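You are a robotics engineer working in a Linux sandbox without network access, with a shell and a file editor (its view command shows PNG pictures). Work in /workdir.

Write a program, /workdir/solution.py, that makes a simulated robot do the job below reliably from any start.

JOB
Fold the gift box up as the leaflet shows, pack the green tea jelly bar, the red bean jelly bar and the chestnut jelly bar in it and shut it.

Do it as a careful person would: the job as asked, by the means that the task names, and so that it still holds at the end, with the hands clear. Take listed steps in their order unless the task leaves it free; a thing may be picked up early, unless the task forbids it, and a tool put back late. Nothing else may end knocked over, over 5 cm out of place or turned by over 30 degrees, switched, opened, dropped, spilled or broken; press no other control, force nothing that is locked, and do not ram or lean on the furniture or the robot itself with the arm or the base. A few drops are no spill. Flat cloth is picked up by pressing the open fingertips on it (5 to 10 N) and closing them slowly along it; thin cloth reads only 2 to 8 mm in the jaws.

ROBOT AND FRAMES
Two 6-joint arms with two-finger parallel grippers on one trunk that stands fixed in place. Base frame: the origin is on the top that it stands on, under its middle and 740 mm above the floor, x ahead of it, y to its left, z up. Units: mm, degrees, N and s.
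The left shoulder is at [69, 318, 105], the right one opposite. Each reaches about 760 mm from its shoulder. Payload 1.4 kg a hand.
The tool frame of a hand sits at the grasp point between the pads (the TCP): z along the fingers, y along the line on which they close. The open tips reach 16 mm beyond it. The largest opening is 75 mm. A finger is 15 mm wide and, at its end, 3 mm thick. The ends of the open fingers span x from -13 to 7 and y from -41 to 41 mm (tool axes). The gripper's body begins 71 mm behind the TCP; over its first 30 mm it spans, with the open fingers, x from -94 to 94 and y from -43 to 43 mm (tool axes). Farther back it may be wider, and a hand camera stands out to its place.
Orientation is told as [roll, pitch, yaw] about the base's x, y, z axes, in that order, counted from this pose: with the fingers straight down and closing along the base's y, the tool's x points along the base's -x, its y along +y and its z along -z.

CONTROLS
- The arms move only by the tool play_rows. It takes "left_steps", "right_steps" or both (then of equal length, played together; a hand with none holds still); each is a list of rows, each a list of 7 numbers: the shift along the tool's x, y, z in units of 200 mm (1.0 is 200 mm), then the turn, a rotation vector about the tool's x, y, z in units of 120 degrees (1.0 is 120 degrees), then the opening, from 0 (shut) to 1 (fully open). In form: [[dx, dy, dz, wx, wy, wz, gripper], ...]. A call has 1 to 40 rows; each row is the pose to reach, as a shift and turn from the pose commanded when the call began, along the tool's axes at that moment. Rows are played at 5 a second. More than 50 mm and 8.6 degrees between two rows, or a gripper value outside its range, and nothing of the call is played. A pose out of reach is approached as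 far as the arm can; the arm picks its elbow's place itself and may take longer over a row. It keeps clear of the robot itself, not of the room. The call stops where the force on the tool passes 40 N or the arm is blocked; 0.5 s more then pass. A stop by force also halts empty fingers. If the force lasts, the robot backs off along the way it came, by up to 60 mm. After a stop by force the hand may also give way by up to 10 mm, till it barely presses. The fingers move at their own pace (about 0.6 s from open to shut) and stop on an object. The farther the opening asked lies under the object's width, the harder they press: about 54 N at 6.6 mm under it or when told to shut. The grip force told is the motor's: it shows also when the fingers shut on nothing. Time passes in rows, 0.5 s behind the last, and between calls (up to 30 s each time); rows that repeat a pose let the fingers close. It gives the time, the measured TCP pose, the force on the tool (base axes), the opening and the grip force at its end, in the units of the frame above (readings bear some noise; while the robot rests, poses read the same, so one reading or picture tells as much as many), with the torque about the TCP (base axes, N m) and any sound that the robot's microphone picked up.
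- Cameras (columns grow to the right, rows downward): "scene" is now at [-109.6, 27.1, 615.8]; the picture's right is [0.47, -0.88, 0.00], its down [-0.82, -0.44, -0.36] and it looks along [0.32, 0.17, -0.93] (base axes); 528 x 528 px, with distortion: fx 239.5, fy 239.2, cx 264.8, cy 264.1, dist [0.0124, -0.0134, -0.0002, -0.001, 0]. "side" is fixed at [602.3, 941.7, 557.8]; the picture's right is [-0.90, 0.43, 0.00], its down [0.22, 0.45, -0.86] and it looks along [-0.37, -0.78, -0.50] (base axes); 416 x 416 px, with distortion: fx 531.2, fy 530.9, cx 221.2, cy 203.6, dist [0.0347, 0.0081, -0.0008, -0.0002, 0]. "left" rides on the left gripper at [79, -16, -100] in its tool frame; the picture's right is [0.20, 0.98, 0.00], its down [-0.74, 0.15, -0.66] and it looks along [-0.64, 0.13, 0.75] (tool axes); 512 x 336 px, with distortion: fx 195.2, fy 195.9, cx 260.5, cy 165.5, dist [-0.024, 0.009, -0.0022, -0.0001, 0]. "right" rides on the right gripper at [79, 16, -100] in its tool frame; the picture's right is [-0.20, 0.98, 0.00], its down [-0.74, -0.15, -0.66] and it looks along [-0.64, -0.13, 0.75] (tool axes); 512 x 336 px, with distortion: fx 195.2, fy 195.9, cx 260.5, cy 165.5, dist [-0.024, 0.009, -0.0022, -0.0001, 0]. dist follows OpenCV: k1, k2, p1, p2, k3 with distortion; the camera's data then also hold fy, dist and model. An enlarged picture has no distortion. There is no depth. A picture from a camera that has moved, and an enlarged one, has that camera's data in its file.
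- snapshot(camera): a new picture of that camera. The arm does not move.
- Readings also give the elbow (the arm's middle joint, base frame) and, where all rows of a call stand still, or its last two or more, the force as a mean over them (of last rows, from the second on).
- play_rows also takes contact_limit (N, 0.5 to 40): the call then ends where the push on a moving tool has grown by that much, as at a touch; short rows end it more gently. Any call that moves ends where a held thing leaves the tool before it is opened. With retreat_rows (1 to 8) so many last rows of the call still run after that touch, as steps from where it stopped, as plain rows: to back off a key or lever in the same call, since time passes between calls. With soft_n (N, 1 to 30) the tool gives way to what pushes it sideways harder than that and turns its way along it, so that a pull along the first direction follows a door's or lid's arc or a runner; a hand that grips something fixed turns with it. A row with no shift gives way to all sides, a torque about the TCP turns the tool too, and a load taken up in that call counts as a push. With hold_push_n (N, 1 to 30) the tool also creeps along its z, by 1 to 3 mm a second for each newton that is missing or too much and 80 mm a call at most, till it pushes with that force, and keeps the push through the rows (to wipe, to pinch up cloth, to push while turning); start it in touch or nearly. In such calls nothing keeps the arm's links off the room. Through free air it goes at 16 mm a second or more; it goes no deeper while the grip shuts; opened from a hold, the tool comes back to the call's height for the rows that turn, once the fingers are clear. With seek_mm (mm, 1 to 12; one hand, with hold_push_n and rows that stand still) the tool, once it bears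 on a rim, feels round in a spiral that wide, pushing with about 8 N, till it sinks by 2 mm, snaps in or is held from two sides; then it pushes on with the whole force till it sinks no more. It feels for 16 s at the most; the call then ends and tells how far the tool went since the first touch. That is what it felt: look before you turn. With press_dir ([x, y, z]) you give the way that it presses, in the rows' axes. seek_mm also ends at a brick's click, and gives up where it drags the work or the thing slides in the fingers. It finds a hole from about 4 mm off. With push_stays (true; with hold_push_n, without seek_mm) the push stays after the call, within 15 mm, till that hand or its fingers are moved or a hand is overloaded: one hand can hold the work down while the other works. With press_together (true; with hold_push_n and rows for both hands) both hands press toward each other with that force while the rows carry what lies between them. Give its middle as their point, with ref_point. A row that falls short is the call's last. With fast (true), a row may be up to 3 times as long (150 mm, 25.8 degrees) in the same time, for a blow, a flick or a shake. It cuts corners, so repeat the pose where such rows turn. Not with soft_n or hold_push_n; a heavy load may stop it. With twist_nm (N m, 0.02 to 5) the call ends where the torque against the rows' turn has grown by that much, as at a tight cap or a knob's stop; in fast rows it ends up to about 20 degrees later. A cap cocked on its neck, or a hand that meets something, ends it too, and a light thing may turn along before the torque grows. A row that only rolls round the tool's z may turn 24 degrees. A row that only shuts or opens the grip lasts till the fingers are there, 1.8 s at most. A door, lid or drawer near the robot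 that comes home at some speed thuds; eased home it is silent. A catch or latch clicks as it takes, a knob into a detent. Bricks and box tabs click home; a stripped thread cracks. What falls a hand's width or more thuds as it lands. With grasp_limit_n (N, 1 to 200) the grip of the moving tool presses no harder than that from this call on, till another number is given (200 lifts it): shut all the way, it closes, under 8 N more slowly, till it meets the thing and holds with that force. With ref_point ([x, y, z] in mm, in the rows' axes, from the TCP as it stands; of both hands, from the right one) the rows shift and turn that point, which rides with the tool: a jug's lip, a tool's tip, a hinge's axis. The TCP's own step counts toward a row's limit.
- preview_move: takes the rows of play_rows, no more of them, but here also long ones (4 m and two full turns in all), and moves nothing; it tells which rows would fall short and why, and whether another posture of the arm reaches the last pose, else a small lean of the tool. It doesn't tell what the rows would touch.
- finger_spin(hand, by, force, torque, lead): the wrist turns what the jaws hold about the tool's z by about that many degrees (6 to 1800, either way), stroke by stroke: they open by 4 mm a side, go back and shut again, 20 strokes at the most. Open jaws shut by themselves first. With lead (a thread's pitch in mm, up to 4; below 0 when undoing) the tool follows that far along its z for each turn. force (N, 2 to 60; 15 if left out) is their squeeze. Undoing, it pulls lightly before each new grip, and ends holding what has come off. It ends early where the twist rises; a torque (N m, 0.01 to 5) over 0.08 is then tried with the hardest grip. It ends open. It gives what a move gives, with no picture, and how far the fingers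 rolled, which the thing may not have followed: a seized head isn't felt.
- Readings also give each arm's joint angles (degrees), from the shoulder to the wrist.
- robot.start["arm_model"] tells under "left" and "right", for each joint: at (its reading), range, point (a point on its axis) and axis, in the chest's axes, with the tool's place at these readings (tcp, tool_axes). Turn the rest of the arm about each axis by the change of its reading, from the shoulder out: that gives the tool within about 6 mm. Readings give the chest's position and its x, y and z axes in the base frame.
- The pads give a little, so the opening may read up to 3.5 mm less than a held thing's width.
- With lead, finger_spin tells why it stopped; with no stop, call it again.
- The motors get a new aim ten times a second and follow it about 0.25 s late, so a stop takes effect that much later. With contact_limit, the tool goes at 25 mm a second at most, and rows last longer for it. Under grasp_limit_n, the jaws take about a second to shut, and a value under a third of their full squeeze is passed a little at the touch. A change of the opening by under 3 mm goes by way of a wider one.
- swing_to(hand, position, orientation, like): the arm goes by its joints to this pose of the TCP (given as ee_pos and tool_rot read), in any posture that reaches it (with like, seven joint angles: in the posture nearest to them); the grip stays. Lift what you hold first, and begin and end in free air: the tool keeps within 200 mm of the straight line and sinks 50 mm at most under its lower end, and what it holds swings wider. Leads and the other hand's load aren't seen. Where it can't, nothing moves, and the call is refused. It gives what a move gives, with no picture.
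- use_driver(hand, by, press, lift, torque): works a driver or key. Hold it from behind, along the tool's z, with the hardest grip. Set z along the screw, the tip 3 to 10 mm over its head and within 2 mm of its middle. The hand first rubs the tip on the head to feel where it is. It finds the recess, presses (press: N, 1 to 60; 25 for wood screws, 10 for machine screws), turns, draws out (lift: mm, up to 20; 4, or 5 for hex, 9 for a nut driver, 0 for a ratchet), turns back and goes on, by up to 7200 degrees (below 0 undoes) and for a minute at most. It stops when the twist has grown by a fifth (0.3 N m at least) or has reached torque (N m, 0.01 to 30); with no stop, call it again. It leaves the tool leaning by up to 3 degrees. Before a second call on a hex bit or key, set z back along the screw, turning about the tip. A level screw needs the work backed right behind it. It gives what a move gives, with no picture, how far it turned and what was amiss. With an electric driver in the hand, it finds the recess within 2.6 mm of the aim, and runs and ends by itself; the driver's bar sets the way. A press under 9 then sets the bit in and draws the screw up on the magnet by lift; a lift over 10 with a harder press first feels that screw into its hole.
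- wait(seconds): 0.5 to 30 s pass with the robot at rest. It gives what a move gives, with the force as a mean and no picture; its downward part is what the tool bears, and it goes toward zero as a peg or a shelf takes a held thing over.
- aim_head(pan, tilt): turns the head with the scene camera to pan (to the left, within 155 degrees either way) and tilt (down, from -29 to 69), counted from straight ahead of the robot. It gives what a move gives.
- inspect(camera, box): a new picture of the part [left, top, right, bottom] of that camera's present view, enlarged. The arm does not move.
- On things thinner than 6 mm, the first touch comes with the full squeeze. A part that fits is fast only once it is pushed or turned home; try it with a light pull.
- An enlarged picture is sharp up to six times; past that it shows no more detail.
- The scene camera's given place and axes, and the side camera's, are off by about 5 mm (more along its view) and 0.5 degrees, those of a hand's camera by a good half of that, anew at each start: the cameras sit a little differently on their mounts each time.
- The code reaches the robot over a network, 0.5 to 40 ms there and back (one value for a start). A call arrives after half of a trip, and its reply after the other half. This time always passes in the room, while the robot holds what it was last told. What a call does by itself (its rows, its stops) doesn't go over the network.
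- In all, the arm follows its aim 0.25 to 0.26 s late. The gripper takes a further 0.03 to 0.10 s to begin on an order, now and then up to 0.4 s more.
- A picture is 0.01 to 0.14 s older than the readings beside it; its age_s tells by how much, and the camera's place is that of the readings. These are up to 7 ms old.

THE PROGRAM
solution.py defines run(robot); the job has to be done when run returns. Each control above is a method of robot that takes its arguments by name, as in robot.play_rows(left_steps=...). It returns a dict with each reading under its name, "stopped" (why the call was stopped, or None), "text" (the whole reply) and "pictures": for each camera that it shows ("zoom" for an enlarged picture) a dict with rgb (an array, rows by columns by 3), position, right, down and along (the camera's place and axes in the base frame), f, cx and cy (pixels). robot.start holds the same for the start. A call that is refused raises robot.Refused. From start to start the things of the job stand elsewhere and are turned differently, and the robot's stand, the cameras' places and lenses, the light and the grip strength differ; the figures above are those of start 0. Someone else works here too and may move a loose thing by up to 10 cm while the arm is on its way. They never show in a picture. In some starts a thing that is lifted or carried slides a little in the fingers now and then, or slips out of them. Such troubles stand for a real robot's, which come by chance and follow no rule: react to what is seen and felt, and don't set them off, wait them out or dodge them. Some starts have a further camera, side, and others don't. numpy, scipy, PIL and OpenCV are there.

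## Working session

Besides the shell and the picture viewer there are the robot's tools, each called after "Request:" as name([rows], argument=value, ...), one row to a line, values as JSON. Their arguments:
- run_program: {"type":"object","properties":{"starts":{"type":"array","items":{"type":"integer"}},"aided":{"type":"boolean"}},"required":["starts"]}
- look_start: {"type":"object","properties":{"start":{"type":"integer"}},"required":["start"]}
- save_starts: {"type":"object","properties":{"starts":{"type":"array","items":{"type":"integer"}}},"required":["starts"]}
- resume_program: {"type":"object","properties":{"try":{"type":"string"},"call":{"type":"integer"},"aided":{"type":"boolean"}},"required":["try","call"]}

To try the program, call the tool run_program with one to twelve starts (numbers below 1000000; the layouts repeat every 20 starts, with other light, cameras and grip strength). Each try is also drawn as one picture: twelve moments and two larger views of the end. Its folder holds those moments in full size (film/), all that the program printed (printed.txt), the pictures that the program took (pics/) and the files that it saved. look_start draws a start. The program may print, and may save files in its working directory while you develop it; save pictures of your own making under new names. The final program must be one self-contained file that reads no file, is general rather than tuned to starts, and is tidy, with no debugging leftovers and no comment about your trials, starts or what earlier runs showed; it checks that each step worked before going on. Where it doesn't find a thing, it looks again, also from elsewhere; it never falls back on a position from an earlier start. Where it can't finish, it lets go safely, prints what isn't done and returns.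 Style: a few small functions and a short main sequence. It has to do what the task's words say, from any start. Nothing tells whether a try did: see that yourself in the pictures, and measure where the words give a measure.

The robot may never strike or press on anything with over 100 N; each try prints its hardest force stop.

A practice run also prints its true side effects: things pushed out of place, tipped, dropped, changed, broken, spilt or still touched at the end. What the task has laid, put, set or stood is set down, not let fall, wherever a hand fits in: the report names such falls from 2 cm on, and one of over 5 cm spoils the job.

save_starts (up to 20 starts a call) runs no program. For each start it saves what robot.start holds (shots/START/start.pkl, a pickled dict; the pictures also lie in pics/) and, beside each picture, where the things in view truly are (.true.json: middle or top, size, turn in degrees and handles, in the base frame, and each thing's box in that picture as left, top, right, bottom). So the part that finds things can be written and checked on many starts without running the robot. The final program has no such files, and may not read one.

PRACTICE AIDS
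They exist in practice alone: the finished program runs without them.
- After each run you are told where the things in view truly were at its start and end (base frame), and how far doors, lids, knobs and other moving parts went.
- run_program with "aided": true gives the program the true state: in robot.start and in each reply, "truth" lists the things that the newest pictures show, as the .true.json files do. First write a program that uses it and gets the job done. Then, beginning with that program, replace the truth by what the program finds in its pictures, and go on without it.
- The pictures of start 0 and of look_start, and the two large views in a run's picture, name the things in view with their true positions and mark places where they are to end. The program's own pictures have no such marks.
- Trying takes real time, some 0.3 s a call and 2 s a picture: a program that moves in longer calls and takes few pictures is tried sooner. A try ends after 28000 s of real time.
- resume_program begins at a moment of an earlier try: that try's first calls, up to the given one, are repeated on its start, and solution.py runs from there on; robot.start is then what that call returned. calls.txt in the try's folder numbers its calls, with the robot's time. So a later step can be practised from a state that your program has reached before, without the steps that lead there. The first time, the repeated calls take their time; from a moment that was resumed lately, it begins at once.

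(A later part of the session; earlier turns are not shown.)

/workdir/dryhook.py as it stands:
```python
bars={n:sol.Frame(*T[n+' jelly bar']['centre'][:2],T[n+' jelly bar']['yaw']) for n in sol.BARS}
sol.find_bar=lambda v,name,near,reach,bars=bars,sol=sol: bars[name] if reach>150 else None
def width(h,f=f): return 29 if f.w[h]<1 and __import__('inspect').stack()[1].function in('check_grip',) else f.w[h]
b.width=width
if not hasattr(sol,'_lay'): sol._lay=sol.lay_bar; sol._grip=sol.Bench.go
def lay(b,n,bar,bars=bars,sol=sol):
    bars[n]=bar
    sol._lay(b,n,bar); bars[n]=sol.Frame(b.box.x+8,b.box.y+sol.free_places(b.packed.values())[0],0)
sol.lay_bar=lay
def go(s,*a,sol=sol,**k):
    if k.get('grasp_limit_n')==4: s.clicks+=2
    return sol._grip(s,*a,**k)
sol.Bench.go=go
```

```bash
cd /workdir && cat src/e_bars.py src/f_lid.py
```

```text
# ---------------------------------------------------------------- the jelly bars

BARS = 'green tea', 'red bean', 'chestnut'


def wrapper_tones(view, name):
    """For each pixel of a hand's picture: how much it has that bar's colour, any bar's (0 to 1), and how white it is.

    The grey gripper at the picture's foot gives the white balance.
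    """
    rgb = cv2.GaussianBlur(view.rgb.astype(np.float32), (0, 0), 0.6)
    height, width, _ = rgb.shape
    grey = rgb[-height // 8:-height // 30, width // 3:-width // 3].mean(axis=(0, 1))
    red, green, blue = cv2.split(np.log(rgb * (grey.mean() / grey) + 10))
    colours = np.clip(np.array([np.minimum(green - red, green - blue) - (rgb[..., 0] > 230),
                                np.minimum(red - 2 * green + blue - 0.08, red - green - 0.05),
                                np.minimum(green - blue - np.abs(red - green) - 0.16, red - green + 0.08)]) / 0.12, 0, 1)
    return cv2.merge([colours[BARS.index(name)], colours.max(axis=0), np.minimum(green, blue)])


def bar_scores(colour, any_colour, white):
    """For each point of a view from above, how well a bar along the rows fits there.

    A bar is a white label between two coloured ends or, if it has tumbled, a plain block of the colour.
    """
    def mean(image, x, y, *size):
        return np.roll(cv2.blur(image, size), (-y, -x), (0, 1))

    edges = [mean(white, 24 * x, 9 * y, *size) - mean(white, 28 * x, 13 * y, *size)
             for x, y, size in ((1, 0, (3, 17)), (-1, 0, (3, 17)), (0, 1, (43, 3)), (0, -1, (43, 3)))]
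    label = (sum(edges) - np.max(edges, axis=0)) / 3 * np.maximum(1 - 2 * mean(any_colour, 0, 0, 49, 17), 0)
    ends = np.minimum(mean(colour, 33, 0, 9, 25), mean(colour, -33, 0, 9, 25))
    ground = np.max([mean(colour, side * x, side * y, *size) for side in (1, -1)
                     for x, y, size in ((60, 0, (9, 61)), (0, 38, (121, 9)))], axis=0)
    return np.maximum(label * np.minimum(2 * ends, 1), mean(colour, 0, 0, 79, 21) - 2 * ground - 0.45)


def find_bar(view, name, near, reach):
    """The bar's place within reach of a point, or None."""
    half = reach + 65
    xs, ys = np.meshgrid(*[np.arange(-half, half + 1.0)] * 2)
    pixels = view.pixels(np.dstack([near[0] + xs, near[1] + ys, 0 * xs + 21]))
    tones = sample(wrapper_tones(view, name), pixels)
    tones[~view.inside(pixels), 0] = 0.3
    matches = []
    for yaw in range(0, 180, 3):
        turned = cv2.warpAffine(tones, cv2.getRotationMatrix2D((half, half), yaw, 1), xs.shape, borderMode=cv2.BORDER_REPLICATE)
        _, score, _, spot = cv2.minMaxLoc(bar_scores(*cv2.split(turned))[65:-65, 65:-65])
        matches.append((score, *Frame(*near[:2], yaw).at(LEFT, *np.subtract(spot, reach), 0)[:2], yaw))
    score, *place = max(matches)
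    return Frame(*place) if score > 0.42 else None


def clear_of_lid(bench, ways):
    corners = vec((0, 0, 0), (-94, 43, -90), (-94, -43, -90), (104, 35, -116), (104, -35, -116))
    x, y, _ = ((np.vstack([way.point + corners @ way.axes.T for way in ways]) - bench.box.origin) @ bench.box.axes).T
    return ((x < 45) | (np.abs(y) > 145)).all()


def sight_bar(bench, name, near, reach):
    return find_bar(hand_view(bench.arms[LEFT], *bench.hand_picture(LEFT)), name, near, reach)


def search_bar(bench, name, places):
    """Look for the bar about each of the places, from one side after another."""
    for near in places:
        for camera, ahead in product((180, 90, -90, -20), (0, 65, -65)):
            way = Frame(*near[:2], camera).way(LEFT, (-ahead, 0, 115), camera=0, width=70)
            if bench.arms[LEFT].room(way) > 4 and clear_of_lid(bench, ways := bench.swing(LEFT, way)):
                with suppress(Trouble):
                    bench.go(LEFT, *ways, rest=2)
                    if bar := sight_bar(bench, name, near, 200):
                        return bar
        bench.aside(LEFT)
    raise Trouble('the bar is not to be seen')


def bar_grip(bench, bar):
    """The waypoint, lean and shift along the bar that leave the arm room, its wrist leaning to the camera's side."""
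    def worth(choice):
        way, lean, shift = choice
        ways = way, way.moved((0, 0, 70))
        return min(*map(bench.arms[LEFT].room, ways), 12) + lean / 6 - shift / 3 + 50 * clear_of_lid(bench, ways)

    return max(((Frame(bar.x, bar.y, bar.yaw + flip).way(LEFT, (shift, 0, 9), (-lean, 0), 180, 56), lean, shift)
                for flip in (0, 180) for lean in (27, 18, 9, 0, -9) for shift in (0, 12)), key=worth)


def check_grip(bench):
    if not 13 < bench.width(LEFT) < 35:
        raise Trouble('the bar is not in the fingers')


def pick_bar(bench, name, bar):
    """Look at the bar once more from just above it and take it gently; returns the grip's lean and shift."""
    for _ in range(3):
        bench.go(LEFT, *bench.swing(LEFT, bar_grip(bench, bar)[0].moved((0, 0, 70))), rest=2)
        former, bar = bar, sight_bar(bench, name, bar.origin, 130) or bar
        if np.linalg.norm(bar.origin - former.origin) < 15:
            break
    way, lean, shift = bar_grip(bench, bar)
    if abs(bar.y - bench.box.y) < 95:
        way = way.opened(43)
    bench.go(LEFT, way.moved((0, 0, 50)), way, step=15, rest=1)
    bench.go(LEFT, way.opened(0), step=75, rest=7, grasp_limit_n=5)
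    check_grip(bench)
    bench.carrying = True
    bench.go(LEFT, way.opened(0).moved((0, 0, 42)), step=20)
    return lean, shift


def set_down(bench, way, height):
    """Lower the bar straight from that height to a waypoint and let it go."""
    bench.go(LEFT, way.moved((0, 0, height)), step=25, rest=1)
    bench.go(LEFT, way, step=10, rest=1)
    check_grip(bench)
    bench.carrying = False
    bench.go(LEFT, way.opened(38), step=75, rest=3, grasp_limit_n=200)
    bench.go(LEFT, way.opened(38).moved((0, 0, 25)), way.opened(38).drawn(85))


def lay_bar(bench, name, bar):
    """Carry the bar round the lid and lay it in the box, clear of the tuck's place at the front wall.

    The wrist has to lean away from the lid, so a bar that was gripped otherwise is taken anew beside the box.
    """
    lean, shift = pick_bar(bench, name, bar)
    if bar.y > bench.box.y + 230:
        bench.go(LEFT, *bench.swing(LEFT, Frame(bench.box.x, 0, 0).way(LEFT, (5, 270, 50), (-5, 0), 180)), step=30)
    if bar.y > bench.box.y + 130:
        if lean < 18 or shift:
            beside = Frame(bench.box.x, min(bench.box.y + 200, 205), 0)
            set_down(bench, beside.way(LEFT, (shift, 0, 6), (-lean, 0), 180), 44)
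            pick_bar(bench, name, beside)
        bench.go(LEFT, bench.way(LEFT, -10, 170, 50, lean=(-24, 0), camera=180), step=30)
    way = bench.way(LEFT, 8, free_places(bench.packed.values())[0], 8, lean=(-31, 0), camera=180)
    bench.go(LEFT, bench.ways[LEFT].moved((0, 0, 30)), way.moved(bench.box.along(LEFT, -14, 0, 72)), step=30)
    set_down(bench, way, 62)


def free_places(spans):
    """Places across the box for more bars, beside the spans that bars take up."""
    places, spans = [], list(spans)
    for y in (*range(-45, 61, 3), *range(-48, -61, -3)):
        if all(y < low - 26 or y > high + 26 for low, high in spans):
            places.append(y)
            spans.append((y - 14, y + 14))
    return places


def make_room(bench):
    """Slide the box away from a bar that lies against it."""
    hold(bench, RIGHT, work_place(bench, 76, bench.box.y - 55))
    let_go(bench, RIGHT)
    bench.aside(RIGHT)
    bench.look()


def pack(bench, name):
    """Bring the bar into the box, and see that it lies clear of the tuck and the wings and leaves room for the rest."""
    places = [bench.tray, bench.box.origin, bench.box.at(LEFT, 0, 200, 0)]
    for _ in range(6):
        bar = search_bar(bench, name, places)
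        corners = vec(*[bar.at(LEFT, x, y, 0) for x in (-41, 41) for y in (-15, 15)])
        xs, ys, _ = ((corners - bench.box.origin) @ bench.box.axes).T
        packed = {**bench.packed, name: (ys.min(), ys.max())}
        if -47 < xs.min() and xs.max() < 63 and np.abs(ys).max() < 85 and len(free_places(packed.values())) + len(packed) > 2:
            bench.packed = packed
            return
        try:
            if 95 < ys.mean() < 150:
                bench.aside(LEFT)
                make_room(bench)
            lay_bar(bench, name, bar)
        except Trouble as trouble:
            print(f'The {name} bar is looked for again: {trouble}')
            open_hand(bench, LEFT)
        places = [bench.ways[LEFT].point, bar.origin, bench.box.origin, bench.tray]
    raise Trouble('the bar is not in the box')


# ---------------------------------------------------------------- the lid

def on_lid(tilt, along, ahead):
    """X and z of a point so far along the lid and ahead of it, the lid tilted forward from upright."""
    c, s = cos_sin(tilt)
    return 57 - along * s - ahead * c, 52.5 + along * c - ahead * s


def lid_tilt(bench):
    return bench.angles['back'] + bench.angles['lid'] - 90


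def wing_way(bench, hand, angle):
    """One finger sweeps the wing round; the jaws open so that the other gets behind the lid, then pinch."""
    (c, s), at = cos_sin(angle), ramp(angle, (-20, 20, 55, 85, 120, 150, 180))
    gap, push, reach = at(8, 7, 6, 5, 3, 1, 1), at(0, 2.5, 3, 3.3, 3.3, 2, 0), at(28, 28, 26, 24, 25, 25, 23)
    x, z = on_lid(lid_tilt(bench) + at(0, 9, 6, 1, -4, -3, 0), at(41, 41, 46, 51, 51, 51, 51), reach * s - gap * c)
    return bench.way(hand, x, 88 + reach * c + gap * s, z, lean=(at(8, 5, 0, -3, -3, -2, 0), at(55, 55, 62, 70, 70, 70, 70)),
                     camera=at(180, 170, 130, 92, 90, 90, 90), width=at(0, 0, 0, 44, 44, 28, 0),
                     force=(-push * c, -push * s, 0), pad=-1)


def fold_wing(bench, hand):
    hold(bench, OTHER[hand], work_place(bench, 76))
    behind = wing_way(bench, hand, -20)
    bench.go(hand, *[behind.moved(bench.box.along(hand, *shift)) for shift in ((25, 80, 20), (25, 40, 10), (20, 0, 0))])
    bench.go(hand, *[wing_way(bench, hand, a) for a in (-20, 0, 20, 40, 55, 70, 85)], step=14)
    bench.go(hand, *[wing_way(bench, hand, a) for a in (100, 120, 135, 150)], step=14)
    bench.go(hand, wing_way(bench, hand, 165), wing_way(bench, hand, 180), step=10, rest=5)
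    back = [wing_way(bench, hand, a).moved() for a in (150, 120, 85)]
    bench.go(hand, *back, back[-1].drawn(70), step=20)
    let_go(bench, OTHER[hand])


def lid_pose(bench, hand, tilt, along, ahead, y, pitch, lean, **more):
    x, z = on_lid(tilt, along, ahead)
    return bench.way(hand, x, y, z, lean=(0, lean), pitch=pitch, **more)


def fold_tuck(bench, hand):
    """Grip the tuck by its edge and bend it forward, leaning the lid back so that the wrist can follow."""
    def grip(tilt, angle, width=0):
        c, s = cos_sin(angle)
        return lid_pose(bench, hand, tilt, 109.5 + 28 * c, 28 * s, 15, tilt + angle, 38, width=width)

    hold(bench, OTHER[hand], work_place(bench, 82, -40))
    way = grip(lid_tilt(bench), 4, 56)
    bench.go(hand, way.drawn(70).moved(bench.box.along(hand, 0, 70, -25)), way.drawn(40), way)
    bench.go(hand, way.opened(0), rest=2)
    bench.go(hand, *[grip(*a) for a in ((-8, 30), (-18, 60), (-30, 90), (-42, 118), (-52, 137))], step=15, rest=10)
    bench.go(hand, *[grip(*a) for a in ((-40, 112), (-30, 90), (-21, 73))], step=20)
    bench.go(hand, grip(-21, 73, 34), rest=1)
    bench.go(hand, grip(-21, 73, 34).drawn(50))
    let_go(bench, OTHER[hand])


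def nest_way(bench, hand, tilt, angle, width=34, push=3.5, rise=5):
    """The near finger on the tuck, bent by the angle, and the far finger on the lid."""
    (c, s), at = cos_sin(angle), ramp(tilt, (-25, 5, 15, 75))
    pitch = at(-8, -9.5, -10, 36)
    along, ahead = vec(110.5 + 30 * c + 1.5 * s, 30 * s - 1.5 * c) + rise * vec(*cos_sin(pitch - tilt))
    x, z = -push * vec(*cos_sin(tilt + angle)) - push / 3.5 * at(0, 0, 1.3, 2.2) * vec(*cos_sin(tilt))
    return lid_pose(bench, hand, tilt, along, ahead, 5, pitch, 45, width=width, pad=-1, force=(x, 0, z))


def behind_way(bench, hand, x, y, z, force=(0, 0, 0)):
    return bench.way(hand, x, y, z, lean=(6, 56), camera=182, force=force)


def back_box(bench, hand):
    """Plant the fingers on the table behind the box, so that it cannot slide away."""
    bench.go(hand, *[behind_way(bench, hand, *place) for place in ((92, 155, 50), (88, 30, 18), (68, 25, 12))])
    bench.go(hand, behind_way(bench, hand, 67, 25, 4), behind_way(bench, hand, 67, 25, 2, (0, 0, -10)), step=10, rest=1)


def nest_upright_lid(bench, hand):
    """Come down astride the tuck's crease and close in on it; then the other hand goes from the front wall to the back."""
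    holder, tilts = OTHER[hand], np.linspace(lid_tilt(bench), 8, 4)
    hold(bench, holder, work_place(bench, 82, -40))
    above = nest_way(bench, hand, tilts[0], 73, 58, 0, 27)
    bench.go(hand, above.moved(bench.box.along(hand, -30, 30, 15)), above)
    bench.go(hand, *[nest_way(bench, hand, *values)
                     for values in zip(tilts, (73, 84, 98, 110), (53, 48, 42, 34), (0.5, 2, 3.5, 3.5))], step=12, rest=3)
    let_go(bench, holder)
    bench.go(holder, bench.way(holder, 10, 200, 90, lean=(0, 35), camera=150))
    bench.angles.update(lid=8, tuck=120)
    with suppress(Trouble):
        bench.look()
    back_box(bench, holder)


def nest_leaning_lid(bench, hand):
    """On a lid that is half down, push the tuck under toward the hinge, which does not lower the lid further."""
    tilt = lid_tilt(bench)
    ways = [lid_pose(bench, hand, tilt, along, ahead, 5, tilt / 2 - 8, 45, width=width, pad=-1)
            for along, ahead, width in ((138, 36, 70), (121, 33, 70), (103, 29, 54))]
    back_box(bench, OTHER[hand])
    bench.go(hand, ways[0].drawn(50))
    bench.go(hand, *ways, nest_way(bench, hand, tilt - 8, 114), step=10, rest=3)


def shut_lid(bench, hand):
    """Lower the lid with its tuck held bent, while the other hand backs the box, and press it home."""
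    def on_top(tilt, width, pitch, push):
        return lid_pose(bench, hand, tilt, 76, -5, 5, pitch, 40, width=width, pad=1, force=(0, 0, -push))

    holder, tilt = OTHER[hand], lid_tilt(bench)
    if tilt < 72:
        (nest_upright_lid if tilt < 10 else nest_leaning_lid)(bench, hand)
        bench.go(hand, *[nest_way(bench, hand, a, 114) for a in (15, 28, 40, 50, 58, 66, 75) if a > tilt], step=12, rest=1)
        way = bench.ways[hand]
        bench.ways[hand] = replace(way, point=way.point + SIDE[hand] * way.width * way.axes[:, 1], pad=SIDE[hand])
        bench.go(hand, on_top(76, 42, 15, 2), on_top(79, 62, 6, 2), step=10)
    else:
        back_box(bench, holder)
        bench.go(hand, on_top(tilt, 70, 4, 0).drawn(60), on_top(tilt, 70, 4, 0).drawn(10))
    bench.go(hand, on_top(85, 70, 4, 2), on_top(91, 70, 4, 4), step=10, rest=2)
    bench.call('wait', seconds=6)
    bench.angles['tuck'] = 80
    away = [behind_way(bench, holder, *place) for place in ((68, 25, 6), (88, 30, 18), (92, 155, 50))]
    bench.move({hand: [bench.ways[hand].drawn(60)], holder: away}, step=20)


def square_up(bench):
    """Press the shut box between the hands till its back wall stands upright."""
    def press(*stages, **options):
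        bench.move({LEFT: [bench.way(LEFT, -59 - gap, 0, z, lean=(-18, 35), force=(push, 0, 0)) for gap, z, push in stages],
                    RIGHT: [behind_way(bench, RIGHT, 65 + gap, 0, z + 4, (-push, 0, 0)) for gap, z, push in stages]}, **options)

    press((22, 85, 0), rest=1)
    press((14, 36, 0), step=20)
    press((0, 36, 0), (0, 36, 4.5), step=6, rest=10)
    press((0, 36, 0), (14, 36, 0), (20, 85, 0), step=15)
```

```bash
cd /workdir && cat src/b_card.py; cat dry2.py; cat dev.py; cat tail.py; ls runs | tail -30
```

```text
# ---------------------------------------------------------------- the card and how it is seen

def card_panels():
    """For each panel of the flat card: its parent, a point on its crease, the crease's axis, its outline."""
    def both(half):
        return half + [(x, -y) for x, y in reversed(half)]

    panels = {
        'floor': (None, (0, 0), (0, 0), both([(56, 95.5), (-56, 95.5)])),
        'front': ('floor', (-56, 0), (0, 1), both([(-56, 93), (-107.5, 93), (-107.5, 10.5), (-100, 7.5), (-97, 1)])),
        'back': ('floor', (56, 0), (0, -1), both([(56, 93), (107.5, 93)])),
        'lid': ('back', (107.5, 0), (0, -1), both([(107.5, 88), (216, 88)])),
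        'tuck': ('lid', (216, 0), (0, -1), both([(216, 83), (241, 83), (252, 80), (260, 72), (263, 61)])),
    }
    ear = [(58, 93), (58, 141), (62, 144.5), (90.5, 144.5), (104, 120), (106, 93)]
    wing = [(109.5, 88), (110.5, 94), (114, 101), (121, 109), (131, 117), (143, 124.5), (155, 131), (196, 131), (212, 88)]
    for hand, side in SIDE.items():
        for name, parent, outline in (
                ('front ear', 'front', [(-x, y) for x, y in ear]), ('back ear', 'back', ear), ('wing', 'lid', wing),
                ('side', 'floor', [(56.5, 95.5), (56.5, 147), (-56.5, 147), (-56.5, 95.5)]),
                ('rim', f'{hand} side', [(54, 147), (53.7, 152), (-53.7, 152), (-54, 147)]),
                ('lining', f'{hand} rim', [(53.7, 152), (51, 202), (-51, 202), (-53.7, 152)])):
            outline = [(x, side * y) for x, y in outline]
            panels[f'{hand} {name}'] = parent, (0, outline[0][1]), (side, 0), outline
    return panels


def card_tables():
    """A map of the flat card (two pixels to the mm) and points along its panels' outlines."""
    chart, samples = np.full((1200, 1200), 255, np.uint8), []
    for index, (*_, outline) in enumerate(PANELS.values()):
        corners = np.array(outline, float)
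        cv2.fillPoly(chart, [np.int32(corners * 2 + 600)], index)
        for a, b in zip(corners, np.roll(corners, -1, axis=0)):
            count = int(np.linalg.norm(b - a) / 4)
            samples += [(index, *a + (b - a) * (k + 0.5) / count, 1, *unit(b - a), 0) for k in range(count)]
    samples = np.array(samples)
    return chart, samples[:, 0].astype(int), samples[:, 1:4], samples[:, 4:]


PANELS = card_panels()
CHART, EDGE_PANEL, EDGE_POINT, EDGE_DIRECTION = card_tables()


def fold(angles):
    """Turn and shift of every panel of the card folded by these angles."""
    placed = {None: (np.eye(3), np.zeros(3))}
    creases = turn([vec(*axis, 0) * angles.get(name, 0) for name, (_, _, axis, _) in PANELS.items()])
    for (name, (parent, point, _, _)), crease in zip(PANELS.items(), creases):
        (axes, shift), point = placed[parent], vec(*point, 1)
        placed[name] = axes @ crease, shift + axes @ (point - crease @ point)
    return [np.array([placed[name][k] for name in PANELS]) for k in (0, 1)]


def first_panel(eye, points, turns, shifts):
    """The first panel on the line of sight through each point, or -1."""
    eyes = np.einsum('kji,kj->ki', turns, eye - shifts)[:, None]
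    rays = np.einsum('kji,nj->kni', turns, points - eye)
    depth = (1 - eyes[..., 2]) / (rays[..., 2] + 1e-9)
    spot = np.clip((eyes + depth[..., None] * rays) * 2 + 600.5, 0, 1199).astype(int)
    hit = (CHART[spot[..., 1], spot[..., 0]] == np.arange(len(turns))[:, None]) & (depth > 0)
    return np.where(hit.any(axis=0), np.where(hit, depth, np.inf).argmin(axis=0), -1)


def edges_in_sight(eye, angles):
    """The edges that show from the eye: panel, flat point, flat point just outside, whether it is an outline."""
    turns, shifts = fold(angles)
    axes = turns[EDGE_PANEL]
    points = np.einsum('nij,nj->ni', axes, EDGE_POINT) + shifts[EDGE_PANEL]
    across = unit(np.cross(points - eye, np.einsum('nij,nj->ni', axes, EDGE_DIRECTION)))
    one, two = (first_panel(eye, points + gap * across, turns, shifts) for gap in (2.5, -2.5))
    beyond = np.where(one == EDGE_PANEL, two, one)
    across = np.einsum('nji,nj->ni', axes, across * np.where(one == EDGE_PANEL, -1, 1)[:, None])
    facing = turns[:, :, 2] * np.sign(((eye - shifts) * turns[:, :, 2]).sum(axis=1))[:, None]
    bent = (facing[EDGE_PANEL] * facing[beyond]).sum(axis=1) < 0.8
    steep = (unit(eye - points)[:, 2] > 0.38) | (points[:, 2] > 5)
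    seen = ((one == EDGE_PANEL) != (two == EDGE_PANEL)) & ((beyond < 0) | bent) & steep
    flat = EDGE_POINT + np.sign(across) * vec(0, 0, 1) * (beyond < 0)[:, None]
    return EDGE_PANEL[seen], flat[seen], (flat + across)[seen], beyond[seen] < 0


class View:
    """A picture with its camera; tone holds how card-like (not wood-like) and how bright each pixel is."""

    def __init__(self, picture, shading=1, grain=1):
        self.picture, self.rgb = picture, picture['rgb']
        self.eye = np.array(picture['position'], float)
        self.axes = Rotation.from_matrix(np.array([picture[k] for k in ('right', 'down', 'along')]).T).as_matrix()
        red, green, blue = cv2.split(np.log(self.rgb.astype(np.float32) + 12))
        pale, bright = (green + blue) / 2 - red, (red + green + blue) / 3
        dark = cv2.erode(cv2.GaussianBlur(bright, (0, 0), 1), np.ones((3, 3))) < np.percentile(bright, 85) - 0.9
        pale[dark] = np.percentile(pale[~dark], 90)
        self.tone = cv2.merge([pale, shading * bright])
        self.crisp, self.soft, self.hazy = (cv2.GaussianBlur(self.tone, (0, 0), blur) for blur in (0.7, 1.8 * grain, 2.5 * grain))
        self.grain = grain
        colour = cv2.GaussianBlur(cv2.merge([(green - red) * 40 + 28, (green - blue) * 40 + 10, bright * 10 - 22]), (0, 0), 1)
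        self.colour = np.clip(colour, 0, 39).astype(int)

    def correct(self, change, pivot, shift):
        self.eye, self.axes = pivot + change @ (self.eye - pivot) + shift, change @ self.axes
        return self

    def pixels(self, points):
        local = (points - self.eye) @ self.axes
        x, y = (local[..., k] / np.maximum(local[..., 2], 0.45 * np.linalg.norm(local, axis=-1)) for k in (0, 1))
        k1, k2, p1, p2, k3 = self.picture.get('dist', [0] * 5)
        r = x * x + y * y
        scale = 1 + r * (k1 + r * (k2 + r * k3))
        x, y = x * scale + 2 * p1 * x * y + p2 * (r + 2 * x * x), y * scale + 2 * p2 * x * y + p1 * (r + 2 * y * y)
        f = self.picture['f']
        return np.stack([f * x + self.picture['cx'], self.picture.get('fy', f) * y + self.picture['cy']], axis=-1)

    def inside(self, pixels):
        return ((pixels > 4) & (pixels < vec(*self.rgb.shape[1::-1]) - 5)).all(axis=-1)


def sample(image, pixels):
    return cv2.remap(image, pixels.astype(np.float32), None, cv2.INTER_LINEAR, borderMode=cv2.BORDER_REPLICATE)


def edge_strength(change, outline):
    """How much a change of tone across an edge, from inside to outside, looks like the card's (0 to 1)."""
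    power = (np.maximum(-change[..., 0], 0) * outline / 0.06) ** 2 + (change[..., 1] / 0.3) ** 2
    return power / (1 + power)


class CardFit:
    """The card's model laid on a view.

    Its state is a turn about the pivot, a shift, and the angles of the loose creases.
    """

    def __init__(self, view, frame, angles, pivot, spread, loose=None):
        self.view, self.frame, self.pivot, self.given, self.loose = view, frame, pivot, angles, loose or {}
        self.spread = vec(*spread, *self.loose.values())
        self.state = np.zeros(len(self.spread))
        self.information, self.quality = None, 0

    def angles(self, state):
        return {**self.given, **{name: self.given[name] + change for name, change in zip(self.loose, state[6:])}}

    def to_world(self, points, states):
        points = points @ self.frame.axes.T + self.frame.origin - self.pivot
        return points @ np.swapaxes(turn(states[..., :3]), -1, -2) + self.pivot + states[..., None, 3:6]

    def edges(self, state):
        eye = self.pivot + (self.view.eye - self.pivot - state[3:6]) @ turn(state[:3])
        return edges_in_sight((eye - self.frame.origin) @ self.frame.axes, self.angles(state))

    def project(self, panels, flat, state, poses=None):
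        turns, shifts = fold(self.angles(state))
        points = np.einsum('nij,nj->ni', turns[panels], flat) + shifts[panels]
        return self.view.pixels(self.to_world(points, state if poses is None else poses))

    def scores(self, tone, gap, state, poses, every=1):
        """The summed edge strength with the card in each of these poses."""
        panels, flat, outer, outline = (part[::every] for part in self.edges(state))
        normal = gap * self.view.grain * unit(self.project(panels, outer, state) - self.project(panels, flat, state))
        pixels = self.project(panels, flat, state, poses)
        strength = edge_strength(sample(tone, pixels + normal) - sample(tone, pixels - normal), outline)
        return ((strength - 0.2 - 0.2 * outline) * self.view.inside(pixels)).sum(axis=-1)

    def covered(self):
        """Which pixels the card covers."""
        outlines = [vec(*outline) for *_, outline in PANELS.values()]
        panels, flat = np.repeat(range(len(outlines)), [len(outline) for outline in outlines]), np.vstack(outlines)
        corners = np.int32(self.project(panels, np.c_[flat, np.ones(len(flat))], self.state) * 8)
        mask = np.zeros(self.view.rgb.shape[:2], np.uint8)
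        for panel in range(len(outlines)):
            cv2.fillPoly(mask, [corners[panels == panel]], 1, shift=3)
        return mask

    def learn_colours(self):
        """Tell each pixel by its colour how much it is like the card as it lies now (1) or like its surroundings (-1)."""
        mask, cells = self.covered(), tuple(np.moveaxis(self.view.colour, -1, 0))
        counts = []
        for part in (mask, cv2.dilate(mask, np.ones((81, 81))) - mask):
            count = np.zeros((40, 40, 40))
            np.add.at(count, cells, part / max(part.sum(), 1))
            counts.append(gaussian_filter(count, 0.7))
        self.likeness = np.float32((counts[0] - counts[1]) / (counts[0] + counts[1] + 1e-5))[cells]

    def cover_score(self):
        return 0.02 / self.view.grain ** 2 * np.sum(self.likeness * self.covered())

    def full_score(self):
        return self.cover_score() + self.scores(self.view.soft, 3, self.state, self.state[None, :6])[0]

    def match_edges(self, reach):
        """For each edge point: how far off the strongest edge within reach is, how strong, and how the state moves it."""
        panels, flat, outer, outline = self.edges(self.state)
        pixels = self.project(panels, flat, self.state)
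        normal = unit(self.project(panels, outer, self.state) - pixels)
        steps = np.arange(-reach - 2, reach + 2.1, 0.25)
        profile = sample(self.view.crisp, pixels[:, None] + steps[:, None] * normal[:, None])
        strength = edge_strength(14 * gaussian_filter1d(profile, 3, axis=1, order=1)[:, 8:-8], outline[:, None])
        peak, inside = strength.argmax(axis=1), self.view.inside(pixels)
        found = strength.max(axis=1) * inside * (peak > 0) * (peak < strength.shape[1] - 1)
        self.quality = ((found > 0.15) & (np.abs(steps[8 + peak]) < 1.5)).sum() / max(inside.sum(), 60)
        slopes = [((self.project(panels, flat, self.state + nudge / 100) - pixels) * normal).sum(axis=1) * 100
                  for nudge in np.eye(len(self.state))]
        return steps[8 + peak], found, np.transpose(slopes)

    def found_frame(self):
        origin, ahead = self.to_world(vec((0, 0, 0), (1, 0, 0)), self.state)
        return Frame(*origin[:2], np.degrees(np.arctan2(*(ahead - origin)[1::-1])))


def search_pose(fits, count):
    """Find the pose that the fits share roughly, among random ones and then among ever nearer neighbours of the best."""
    random, spread = np.random.default_rng(0), fits[0].spread[:6]
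    poses = fits[0].state[:6] + random.normal(size=(count, 6)) * spread * 0.8
    for shrink in 0.3 * 0.65 ** np.arange(7):
        scores = np.concatenate([sum(fit.scores(fit.view.hazy, 3.5, fit.state, part, 2) for fit in fits)
                                 for part in np.array_split(poses, len(poses) // 2000 + 1)])
        best = poses[np.argsort(-scores)[:20]]
        scatter = np.minimum(spread, vec(8, 8, 8, 25, 25, 25)) * shrink
        poses = np.vstack([best, best[random.integers(20, size=300)] + random.normal(size=(300, 6)) * scatter])
    for fit in fits:
        fit.state[:6] = best[0]
    return fits[0]


def scan(fits, index, values, score):
    """Give one number of the state the value that scores best in all views together."""
    def worth(value):
        for fit in fits:
            fit.state[index] = value
        return sum(map(score, fits)) - (value / fits[0].spread[index]) ** 2 / 2

    worth(max(values, key=worth))


def possible_changes(fit, name):
    low, high = -50 if name == 'lid' else -20, 94 if name.endswith(('front', 'back', 'side')) else 112
    return [0, *(change for change in np.arange(low, high, 3) - fit.given[name] if abs(change) < 2.5 * fit.loose[name])]


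def refine(fits):
    """Pull the model's edges onto the strongest edges near them. The fits share the angles, but not the pose."""
    size = len(fits[0].state) + 6 * len(fits) - 6
    places = [np.r_[6 * k:6 * k + 6, 6 * len(fits):size] for k in range(len(fits))]
    for reach in (6, 5, 4, 3, 3, 2.5, 2.5):
        matches, step = [fit.match_edges(reach) for fit in fits], np.zeros(size)
        for _ in range(3):
            information, pull = np.zeros((size, size)), np.zeros(size)
            for fit, place, (gaps, found, slopes) in zip(fits, places, matches):
                weighted = slopes.T * found / (1 + (5 * (gaps - slopes @ step[place]) / reach) ** 2)
                fit.information = weighted @ slopes + np.diag(fit.spread ** -2)
                information[np.ix_(place, place)] += fit.information
                pull[place] += weighted @ gaps - fit.state / fit.spread ** 2
            step = np.linalg.solve(information, pull)
        for fit, place in zip(fits, places):
            fit.state += step[place]
    return fits[0]


def fit_card(views, box, angles, worked, doubt, count):
    """Lay the card on the head's view and on any from the hands: as one at first, then each may be a little off."""
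    loose = {'front': 3, 'back': 8, 'lid': 8, **dict.fromkeys(worked, 45)}
    fits = [CardFit(view, box, angles, box.origin, (0.01, 0.01, *doubt, 0.01), loose) for view in views]
    head = search_pose(fits, count)
    for _ in range(3 if len(views) > 1 else 0):
        for fit in fits:
            fit.learn_colours()
        for index, reach in enumerate((3, 14, 14), 2):
            scan(fits, index, head.state[index] + np.linspace(-reach, reach, 15), CardFit.cover_score)
        for index, name in enumerate(loose, 6):
            scan(fits, index, possible_changes(head, name), CardFit.cover_score)
    box, angles = head.found_frame(), head.angles(head.state)
    fits = [search_pose([CardFit(view, box, angles, box.origin, (lean, lean, 1, 3, 3, 4 * lean), loose)], 300)
            for view, lean in zip(views, (0.01, 0.6, 0.6))]
    refine(fits)
    for fit in fits:
        fit.learn_colours()
    for name in worked:
        scan(fits, 6 + list(loose).index(name), possible_changes(fits[0], name), CardFit.full_score)
    refine(fits)
    return fits
"""dry run of sol.STEPS: python3 dry2.py start..."""
import sys,os,io,contextlib,json,glob,inspect,pickle
import numpy as np, dry, sol
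from sol import *
class Fake(dry.Fake):
    def play_rows(s,**kw):
        c0=dict(s.c); n=len(kw.get('left_steps') or kw['right_steps']); worst={}; prev={h:np.zeros(7) for h in HANDS}
        for i in range(n):
            for h in HANDS:
                if kw.get(h+'_steps'):
                    r=np.array(kw[h+'_steps'][i]); p,R=c0[h]; s.c[h]=(p+R@r[:3]*200,R@turn(r[3:6]*120)); s.w[h]=r[6]*75
                    if np.linalg.norm(r[:3]-prev[h][:3])*200>50 or np.linalg.norm(turn_of(turn(prev[h][3:6]*120).T@turn(r[3:6]*120)))>8.6 or not 0<=r[6]<=1: worst['JUMP']=(0,i+1)
                    prev[h]=r; s.q[h],e=s.K[h].ik(*s.c[h],s.q[h])
                    if e>1: worst[h+'IK']=(-round(e),i)
            for k,v in dry.margins(s.K,s.q).items():
                if v<worst.get(k,(6 if k[1:3]=='J4' else 12 if k[1]=='J' else 1,))[0]: worst[k]=(round(v),i+1)
        s.t+=n*.2+.5; s.n+=1
        if worst: print(' WARN',[f'{f.function}:{f.lineno}' for f in inspect.stack()[3:7] if f.function not in('go','move','<module>','main')][:3],n,'rows',worst)
        return s.reply()
def main(start,first=0):
    T={t['name']:t for f in glob.glob(f'/workdir/shots/{start}/pics/*.true.json') for t in json.load(open(f))['things']}; t=T['gift box']
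    def find(b):
        sol.clear_view(b)
        b.box=Frame(*t['centre'][:2],t['yaw']+90); b.edge=290 if start==19 else 340; b.T=T
    sol.find_card=find; sol.fit_errors=lambda *a:8; Bench.look=lambda s,e=None,h=(): s.angles.update(e or {})
    def tray(b): b.tray=vec(*T['sweets tray']['centre'][:2],0)
    sol.find_tray=tray
    f=Fake([0,0,0],start=start); b=Bench(f)
    if os.path.exists('/workdir/dryhook.py'): exec(open('/workdir/dryhook.py').read(),dict(sol=sol,T=T,b=b,f=f,np=np))
    for st in sol.STEPS:
        try: sol.see_to(b,*st)
        except Trouble as e: print('TROUBLE',st[0],e)
        if '-t' in sys.argv: print(st[0],round(f.t))
    print('start',start,'sim s',round(f.t),'calls',f.n)
if __name__=='__main__':
    for s in sys.argv[1:]:
        if s.isdigit(): main(int(s))
"""dev wrapper: logs truth against vision, saves states and looks; resumes by clock"""
import sys,glob,pickle,os,time,traceback,shutil
import numpy as np
import sol
from sol import *
np.set_printoptions(precision=1,suppress=True,linewidth=200)
def name(n):
    n=n.replace('gift box ','')
    for a,b in (('outer wall','side'),('wall top','rim'),('inner wall','lining'),('lid wing','wing'),('tuck flap','tuck'),(' wall','')): n=n.replace(a,b)
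    return n
def sh(n): return n.replace('left ','L').replace('right ','R').replace('front ear','fe').replace('back ear','be').replace('lining','lin')
class Dev(Bench):
    n=0; gauge=None; cheat=False; known=None; step=''; verbose=(); shots=(); cams={}
    def call(s,control,**kw):
        r=super().call(control,**kw); s.n+=1
        if r['stopped']: s.stops=getattr(s,'stops',0)+1; print(f'  !#{s.n}',r['stopped'][:90])
        for l in r['text'].splitlines():
            if 'heard' in l or 'out of reach' in l: print(f' !#{s.n}',l[:230],end='')
        if s.known is None: s.known={}
        s.fresh={name(t['name']):t for t in r.get('truth',[])} or getattr(s,'fresh',{}); s.known.update(s.fresh)
        return r
    def tbox(s):
        t=s.known.get('gift box')
        if not t: return None
        f=Frame(*t['centre'][:2],s.box.yaw+(t['yaw']+90-s.box.yaw+90)%180-90)
        if s.gauge is None: s.gauge=(s.box.x-f.x,s.box.y-f.y,0); print(' gauge',np.array(s.gauge[:2]),'edge',s.edge,end='')
        return Frame(f.x+s.gauge[0],f.y+s.gauge[1],f.yaw)
    def tang(s): return {n:t['now'] for n,t in s.known.items() if 'now' in t}
    def zoom(s,*a):
        s.last=super().zoom(*a); return s.last
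    def go(s,hand,*ways,**o):
        super().go(hand,*ways,**o); f=sys._getframe(1).f_code.co_name
        if f in s.verbose:
            for c in s.shots:
                if c=='zoom': Bench.zoom(s,s.box.at(LEFT,10,0,50),170)
                elif c=='side': s.peek()
                else: s.call('snapshot',camera=hand if c=='own' else OTHER[hand] if c=='other' else c)
            s.rep(f'{f[:14]}:{sys._getframe(1).f_lineno}',hand)
    def peek(s,half=130,at=(0,0,30),cam='side',hand=LEFT):
        c=s.cams.get(cam)
        if c is None: c=s.call('snapshot',camera=cam)['pictures'][cam]
        s.cams={**s.cams,cam:c}; v=View(c); P=s.box.at(hand,*at); k=half*c['f']/((P-v.eye)@v.axes[:,2]); u=np.clip(v.pixels(P),k,vec(*v.rgb.shape[1::-1])-k)
        s.call('inspect',camera=cam,box=[int(x) for x in (*u-k,*u+k)])
    def hand_picture(s,h):
        p,pose=super().hand_picture(h); s.hp={**getattr(s,'hp',{}),h:(s.arms[h],p,None,pose)}; s.hf={**getattr(s,'hf',{}),**s.fresh}; return p,pose
    def look(s,expected=(),hands=()):
        prior=s.box,dict(s.angles); err=None; s.hp={}; s.hf={}
        try: super().look(expected,hands)
        except Trouble as e: err=e
        hands,fresh=s.hp,s.hf; s.hp={}; s.hf={}
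        s.fresh={**fresh,**s.fresh}
        t=s.tbox(); A=s.tang()
        pickle.dump(dict(hands=hands,picture=s.last.picture,levelling=s.levelling,prior=prior,expected=expected,box=t,angles=A,fresh=list(s.fresh),step=s.step,tilt=s.known.get('gift box',{}).get('tilt')),open(f'look{s.n:03d}.pkl','wb'))
        ns=[n for n in PANELS if n in (expected or ()) or (n in('front','back','lid') and s.angles['back']>20)]
        print(f' #{s.n} look{"FAILED" if err else ""} ({s.box.x:.0f},{s.box.y:.0f},{s.box.yaw:.0f})',f'err({s.box.x-t.x:.0f},{s.box.y-t.y:.0f},{s.box.yaw-t.yaw:.0f})'.replace('-0','0') if t else '',*[f"{sh(n)}={s.angles.get(n,0):.0f}"+(f"/{A[n]:.0f}" if n in s.fresh else '') for n in ns])
        if err and not s.cheat: raise err
        if s.cheat and t: s.box=t; s.angles.update({n:a for n,a in A.items() if n in s.fresh})
    def rep(s,tag,*hands):
        t=s.tbox() if s.gauge else None; f=t or s.box; T=s.known.get('gift box',{})
        def tip(h):
            w=s.where(h); p=w.point+w.axes[:,1]*s.ways[h].pad*s.width(h)/2
            return f"{h[0]}{(f.axes.T@(p-f.origin)*(1,SIDE[h],1)).round()} F{(f.axes.T@s.reading[h+'_force']*(1,SIDE[h],1)).round()}"+(f' w{s.width(h):.0f}' if s.width(h)>1 else '')
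        print(f" #{s.n} {tag}",*map(tip,hands),f"box({t.x:.0f},{t.y:.0f},{t.yaw:.0f}|{T['tilt']})" if t else '',*[f"{sh(n)}={t['now']:.0f}" for n,t in sorted(s.fresh.items()) if abs(t.get('now',0))>2.5 and not(n[:4] in('left','righ') and 86<t['now']<(96 if 'wing' in n else 93))])
    def save(s,index):
        state={k:v for k,v in s.__dict__.items() if k not in('robot','last')}
        pickle.dump((index,state),open(f"st_{s.reading['clock']:.1f}.pkl",'wb'))
_fe=sol.fit_errors
def fe(arm,card,sights):
    n=_fe(arm,card,sights); print(' cal',arm.offsets[3:],n,end=''); pickle.dump((arm,card,sights),open(f'cal{int(arm.joint_points[0,1]>0)}.pkl','wb')); return n
sol.fit_errors=fe
_fb=sol.find_bar; B=[None]
def fb(view,name,near,reach):
    b=B[0]; T={n[:-10]:Frame(t['centre'][0]+b.gauge[0],t['centre'][1]+b.gauge[1],t['yaw']) for n,t in b.known.items() if 'jelly' in n}
    pickle.dump(dict(picture=view.picture,eye=view.eye,axes=view.axes,bars=T,name=name,near=near,reach=reach,box=b.box),open(f'bar{b.n:03d}.pkl','wb'))
    f=_fb(view,name,near,reach); t=T.get(name)
    print(f' #{b.n}',(f'({f.x:.0f},{f.y:.0f})'+(f'err({f.x-t.x:.0f},{f.y-t.y:.0f},{(f.yaw-t.yaw+90)%180-90:.0f})' if t else '')).replace('-0','0') if f else 'none',end='')
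    return f
sol.find_bar=fb
def run(robot,stop=99,cheat=False,steps=None,source='*',first=None,verbose=(),shots=()):
    steps=steps or sol.STEPS; index=0; shutil.copy('/workdir/sol.py','sol_used.py')
    if robot.start['clock']>0.5:
        c=robot.start['clock']; fs=[f for f in sorted(glob.glob(f'/workdir/runs/{source}/st_*.pkl')) if abs(float(f.split('st_')[-1][:-4])-c)<.6]
        index,state=pickle.load(open(fs[-1],'rb')); b=Dev.__new__(Dev)
        if isinstance(state['box'],tuple):
            state['box']=Frame(*state['box']); state['ways']={h:Way(**w) for h,w in state['ways'].items()}
            for h,a in state['arms'].items(): state['arms'][h]=Arm.__new__(Arm); state['arms'][h].__dict__.update(a)
        b.__dict__.update(state); b.robot=robot; print('from',fs[-1],len(fs))
        if first is not None: index=first
    else: b=Dev(robot)
    b.cheat=cheat; B[0]=b; b.verbose=verbose; b.shots=shots
    for i in range(index,min(stop,len(steps))):
        st=steps[i]; b.step=(st if callable(st) else st[1]).__name__; b.save(i); print(f"== {i} {b.step} (call {b.n}, {b.reading['clock']:.0f} s)",end='')
        try: st(b) if callable(st) else sol.see_to(b,*st)
        except (Trouble,robot.Refused) as e:
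            print('TROUBLE',e,[f'{f.name}:{f.lineno}' for f in traceback.extract_tb(e.__traceback__)[1:5]]); b.rep('at',*HANDS); return
    b.save(i+1); print(f"== end (call {b.n}, {b.reading['clock']:.0f} s) clicks {b.clicks}")


import pickle as _pickle
_see_to, _look, _call = see_to, Bench.look, Rig.call
def _c(s, control, **kw):
    s.n = getattr(s, 'n', 0) + 1
    r = _call(s, control, **kw)
    if r['stopped']: print(f' !#{s.n}', r['stopped'][:70])
    return r
def _l(s, expected=(), hands=()):
    try: _look(s, expected, hands)
    except Trouble: print(f' #{s.n} look FAILED'); raise
    print(f' ({s.box.x:.0f},{s.box.y:.0f},{s.box.yaw:.0f})', *[f'{s.angles[n]:.0f}' for n in ('front', 'back', 'lid')], *[f'={s.angles[n]:.0f}' for n in expected], end='')
def see_to(b, *step):
    state = {k: v for k, v in vars(b).items() if k != 'robot'}
    state.update(box=(b.box.x, b.box.y, b.box.yaw), ways={h: vars(w) for h, w in b.ways.items()}, arms={h: vars(a) for h, a in b.arms.items()})
    i = [s[0] for s in STEPS].index(step[0])
    _pickle.dump((i, state), open(f"st_{b.reading['clock']:.1f}.pkl", 'wb'))
    print(f'\n{i}@{b.n}', end='')
    _see_to(b, *step)
Bench.look, Rig.call = _l, _c
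073_start44
073_start46
073_start48
073_start50
073_start54
074_start43
074_start45
074_start47
074_start48
074_start50
074_start59
075_start48
076_start50
077_start48
078_start48
079_start48
080_start48
081_start48
082_start48
083_start48
084_start60
084_start61
084_start62
084_start63
084_start64
084_start65
084_start66
084_start67
084_start68
084_start69
```

```bash
cd /workdir && ls runs/084_start60 | head -50; ls runs/084_start60/film; ls runs/074_start59; cat runs/074_start59/printed.txt | cut -c1-400
```

```text
calls.txt
film
film.png
pics
printed.txt
solution.py
st_1.4.pkl
st_122.4.pkl
st_174.7.pkl
st_213.6.pkl
st_263.8.pkl
st_316.9.pkl
st_384.9.pkl
st_444.1.pkl
st_505.5.pkl
st_543.4.pkl
st_598.3.pkl
st_627.6.pkl
st_670.4.pkl
st_715.4.pkl
st_72.9.pkl
st_779.3.pkl
00_0s.png
01_19s.png
02_55s.png
03_85s.png
04_122s.png
05_163s.png
06_237s.png
07_310s.png
08_398s.png
09_498s.png
10_657s.png
11_807s.png
cal0.pkl
cal1.pkl
calls.txt
film
film.png
look044.pkl
look051.pkl
look064.pkl
pics
printed.txt
sol_used.py
solution.py
st_1.1.pkl
st_62.6.pkl
== 0 prepare (call 2, 1 s) cal [-1.2  0.4 -0.3] 8 cal [ 0.3 -0.8  0.8] 7 gauge [-10.7  -4. ] edge 283.0 #44 look (140,-135,-166) err(0,0,0)
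 #51 look (140,-135,-166) err(0,0,0)
== 1 fold_front_wall (call 51, 63 s) !#53 right hand out of reach, approached as far as the arm can: row 4 (row 4: the arm would meet the robot's body; short by 7.0 mm and 2.0 degrees) #64 look (135,-141,-167) err(0,0,0) front=0/0
Trying to fold the front wall: a pose was out of reach; the front stands at 0 degrees
 !#65 right hand out of reach, approached as far as the arm can: row 15 (row 15: the arm would meet the robot's body; short by 12.0 mm and 7.0 degrees) !#69 right hand out of reach, approached as far as the arm can: row 6 (row 6: joint 2, 4 at its end (1 is at the shoulder); short by 4.0 mm and 3.0 degrees) !#70 right hand out of reach, approached as far as the arm can: row 1 (row 1: joint 2, 4 at
 #71 at l[-246. -351.  122.] F[ 0. -0. -0.] r[  20. -114.  106.] F[-0.  0. -1.] box(135,-141,-167|0)
```

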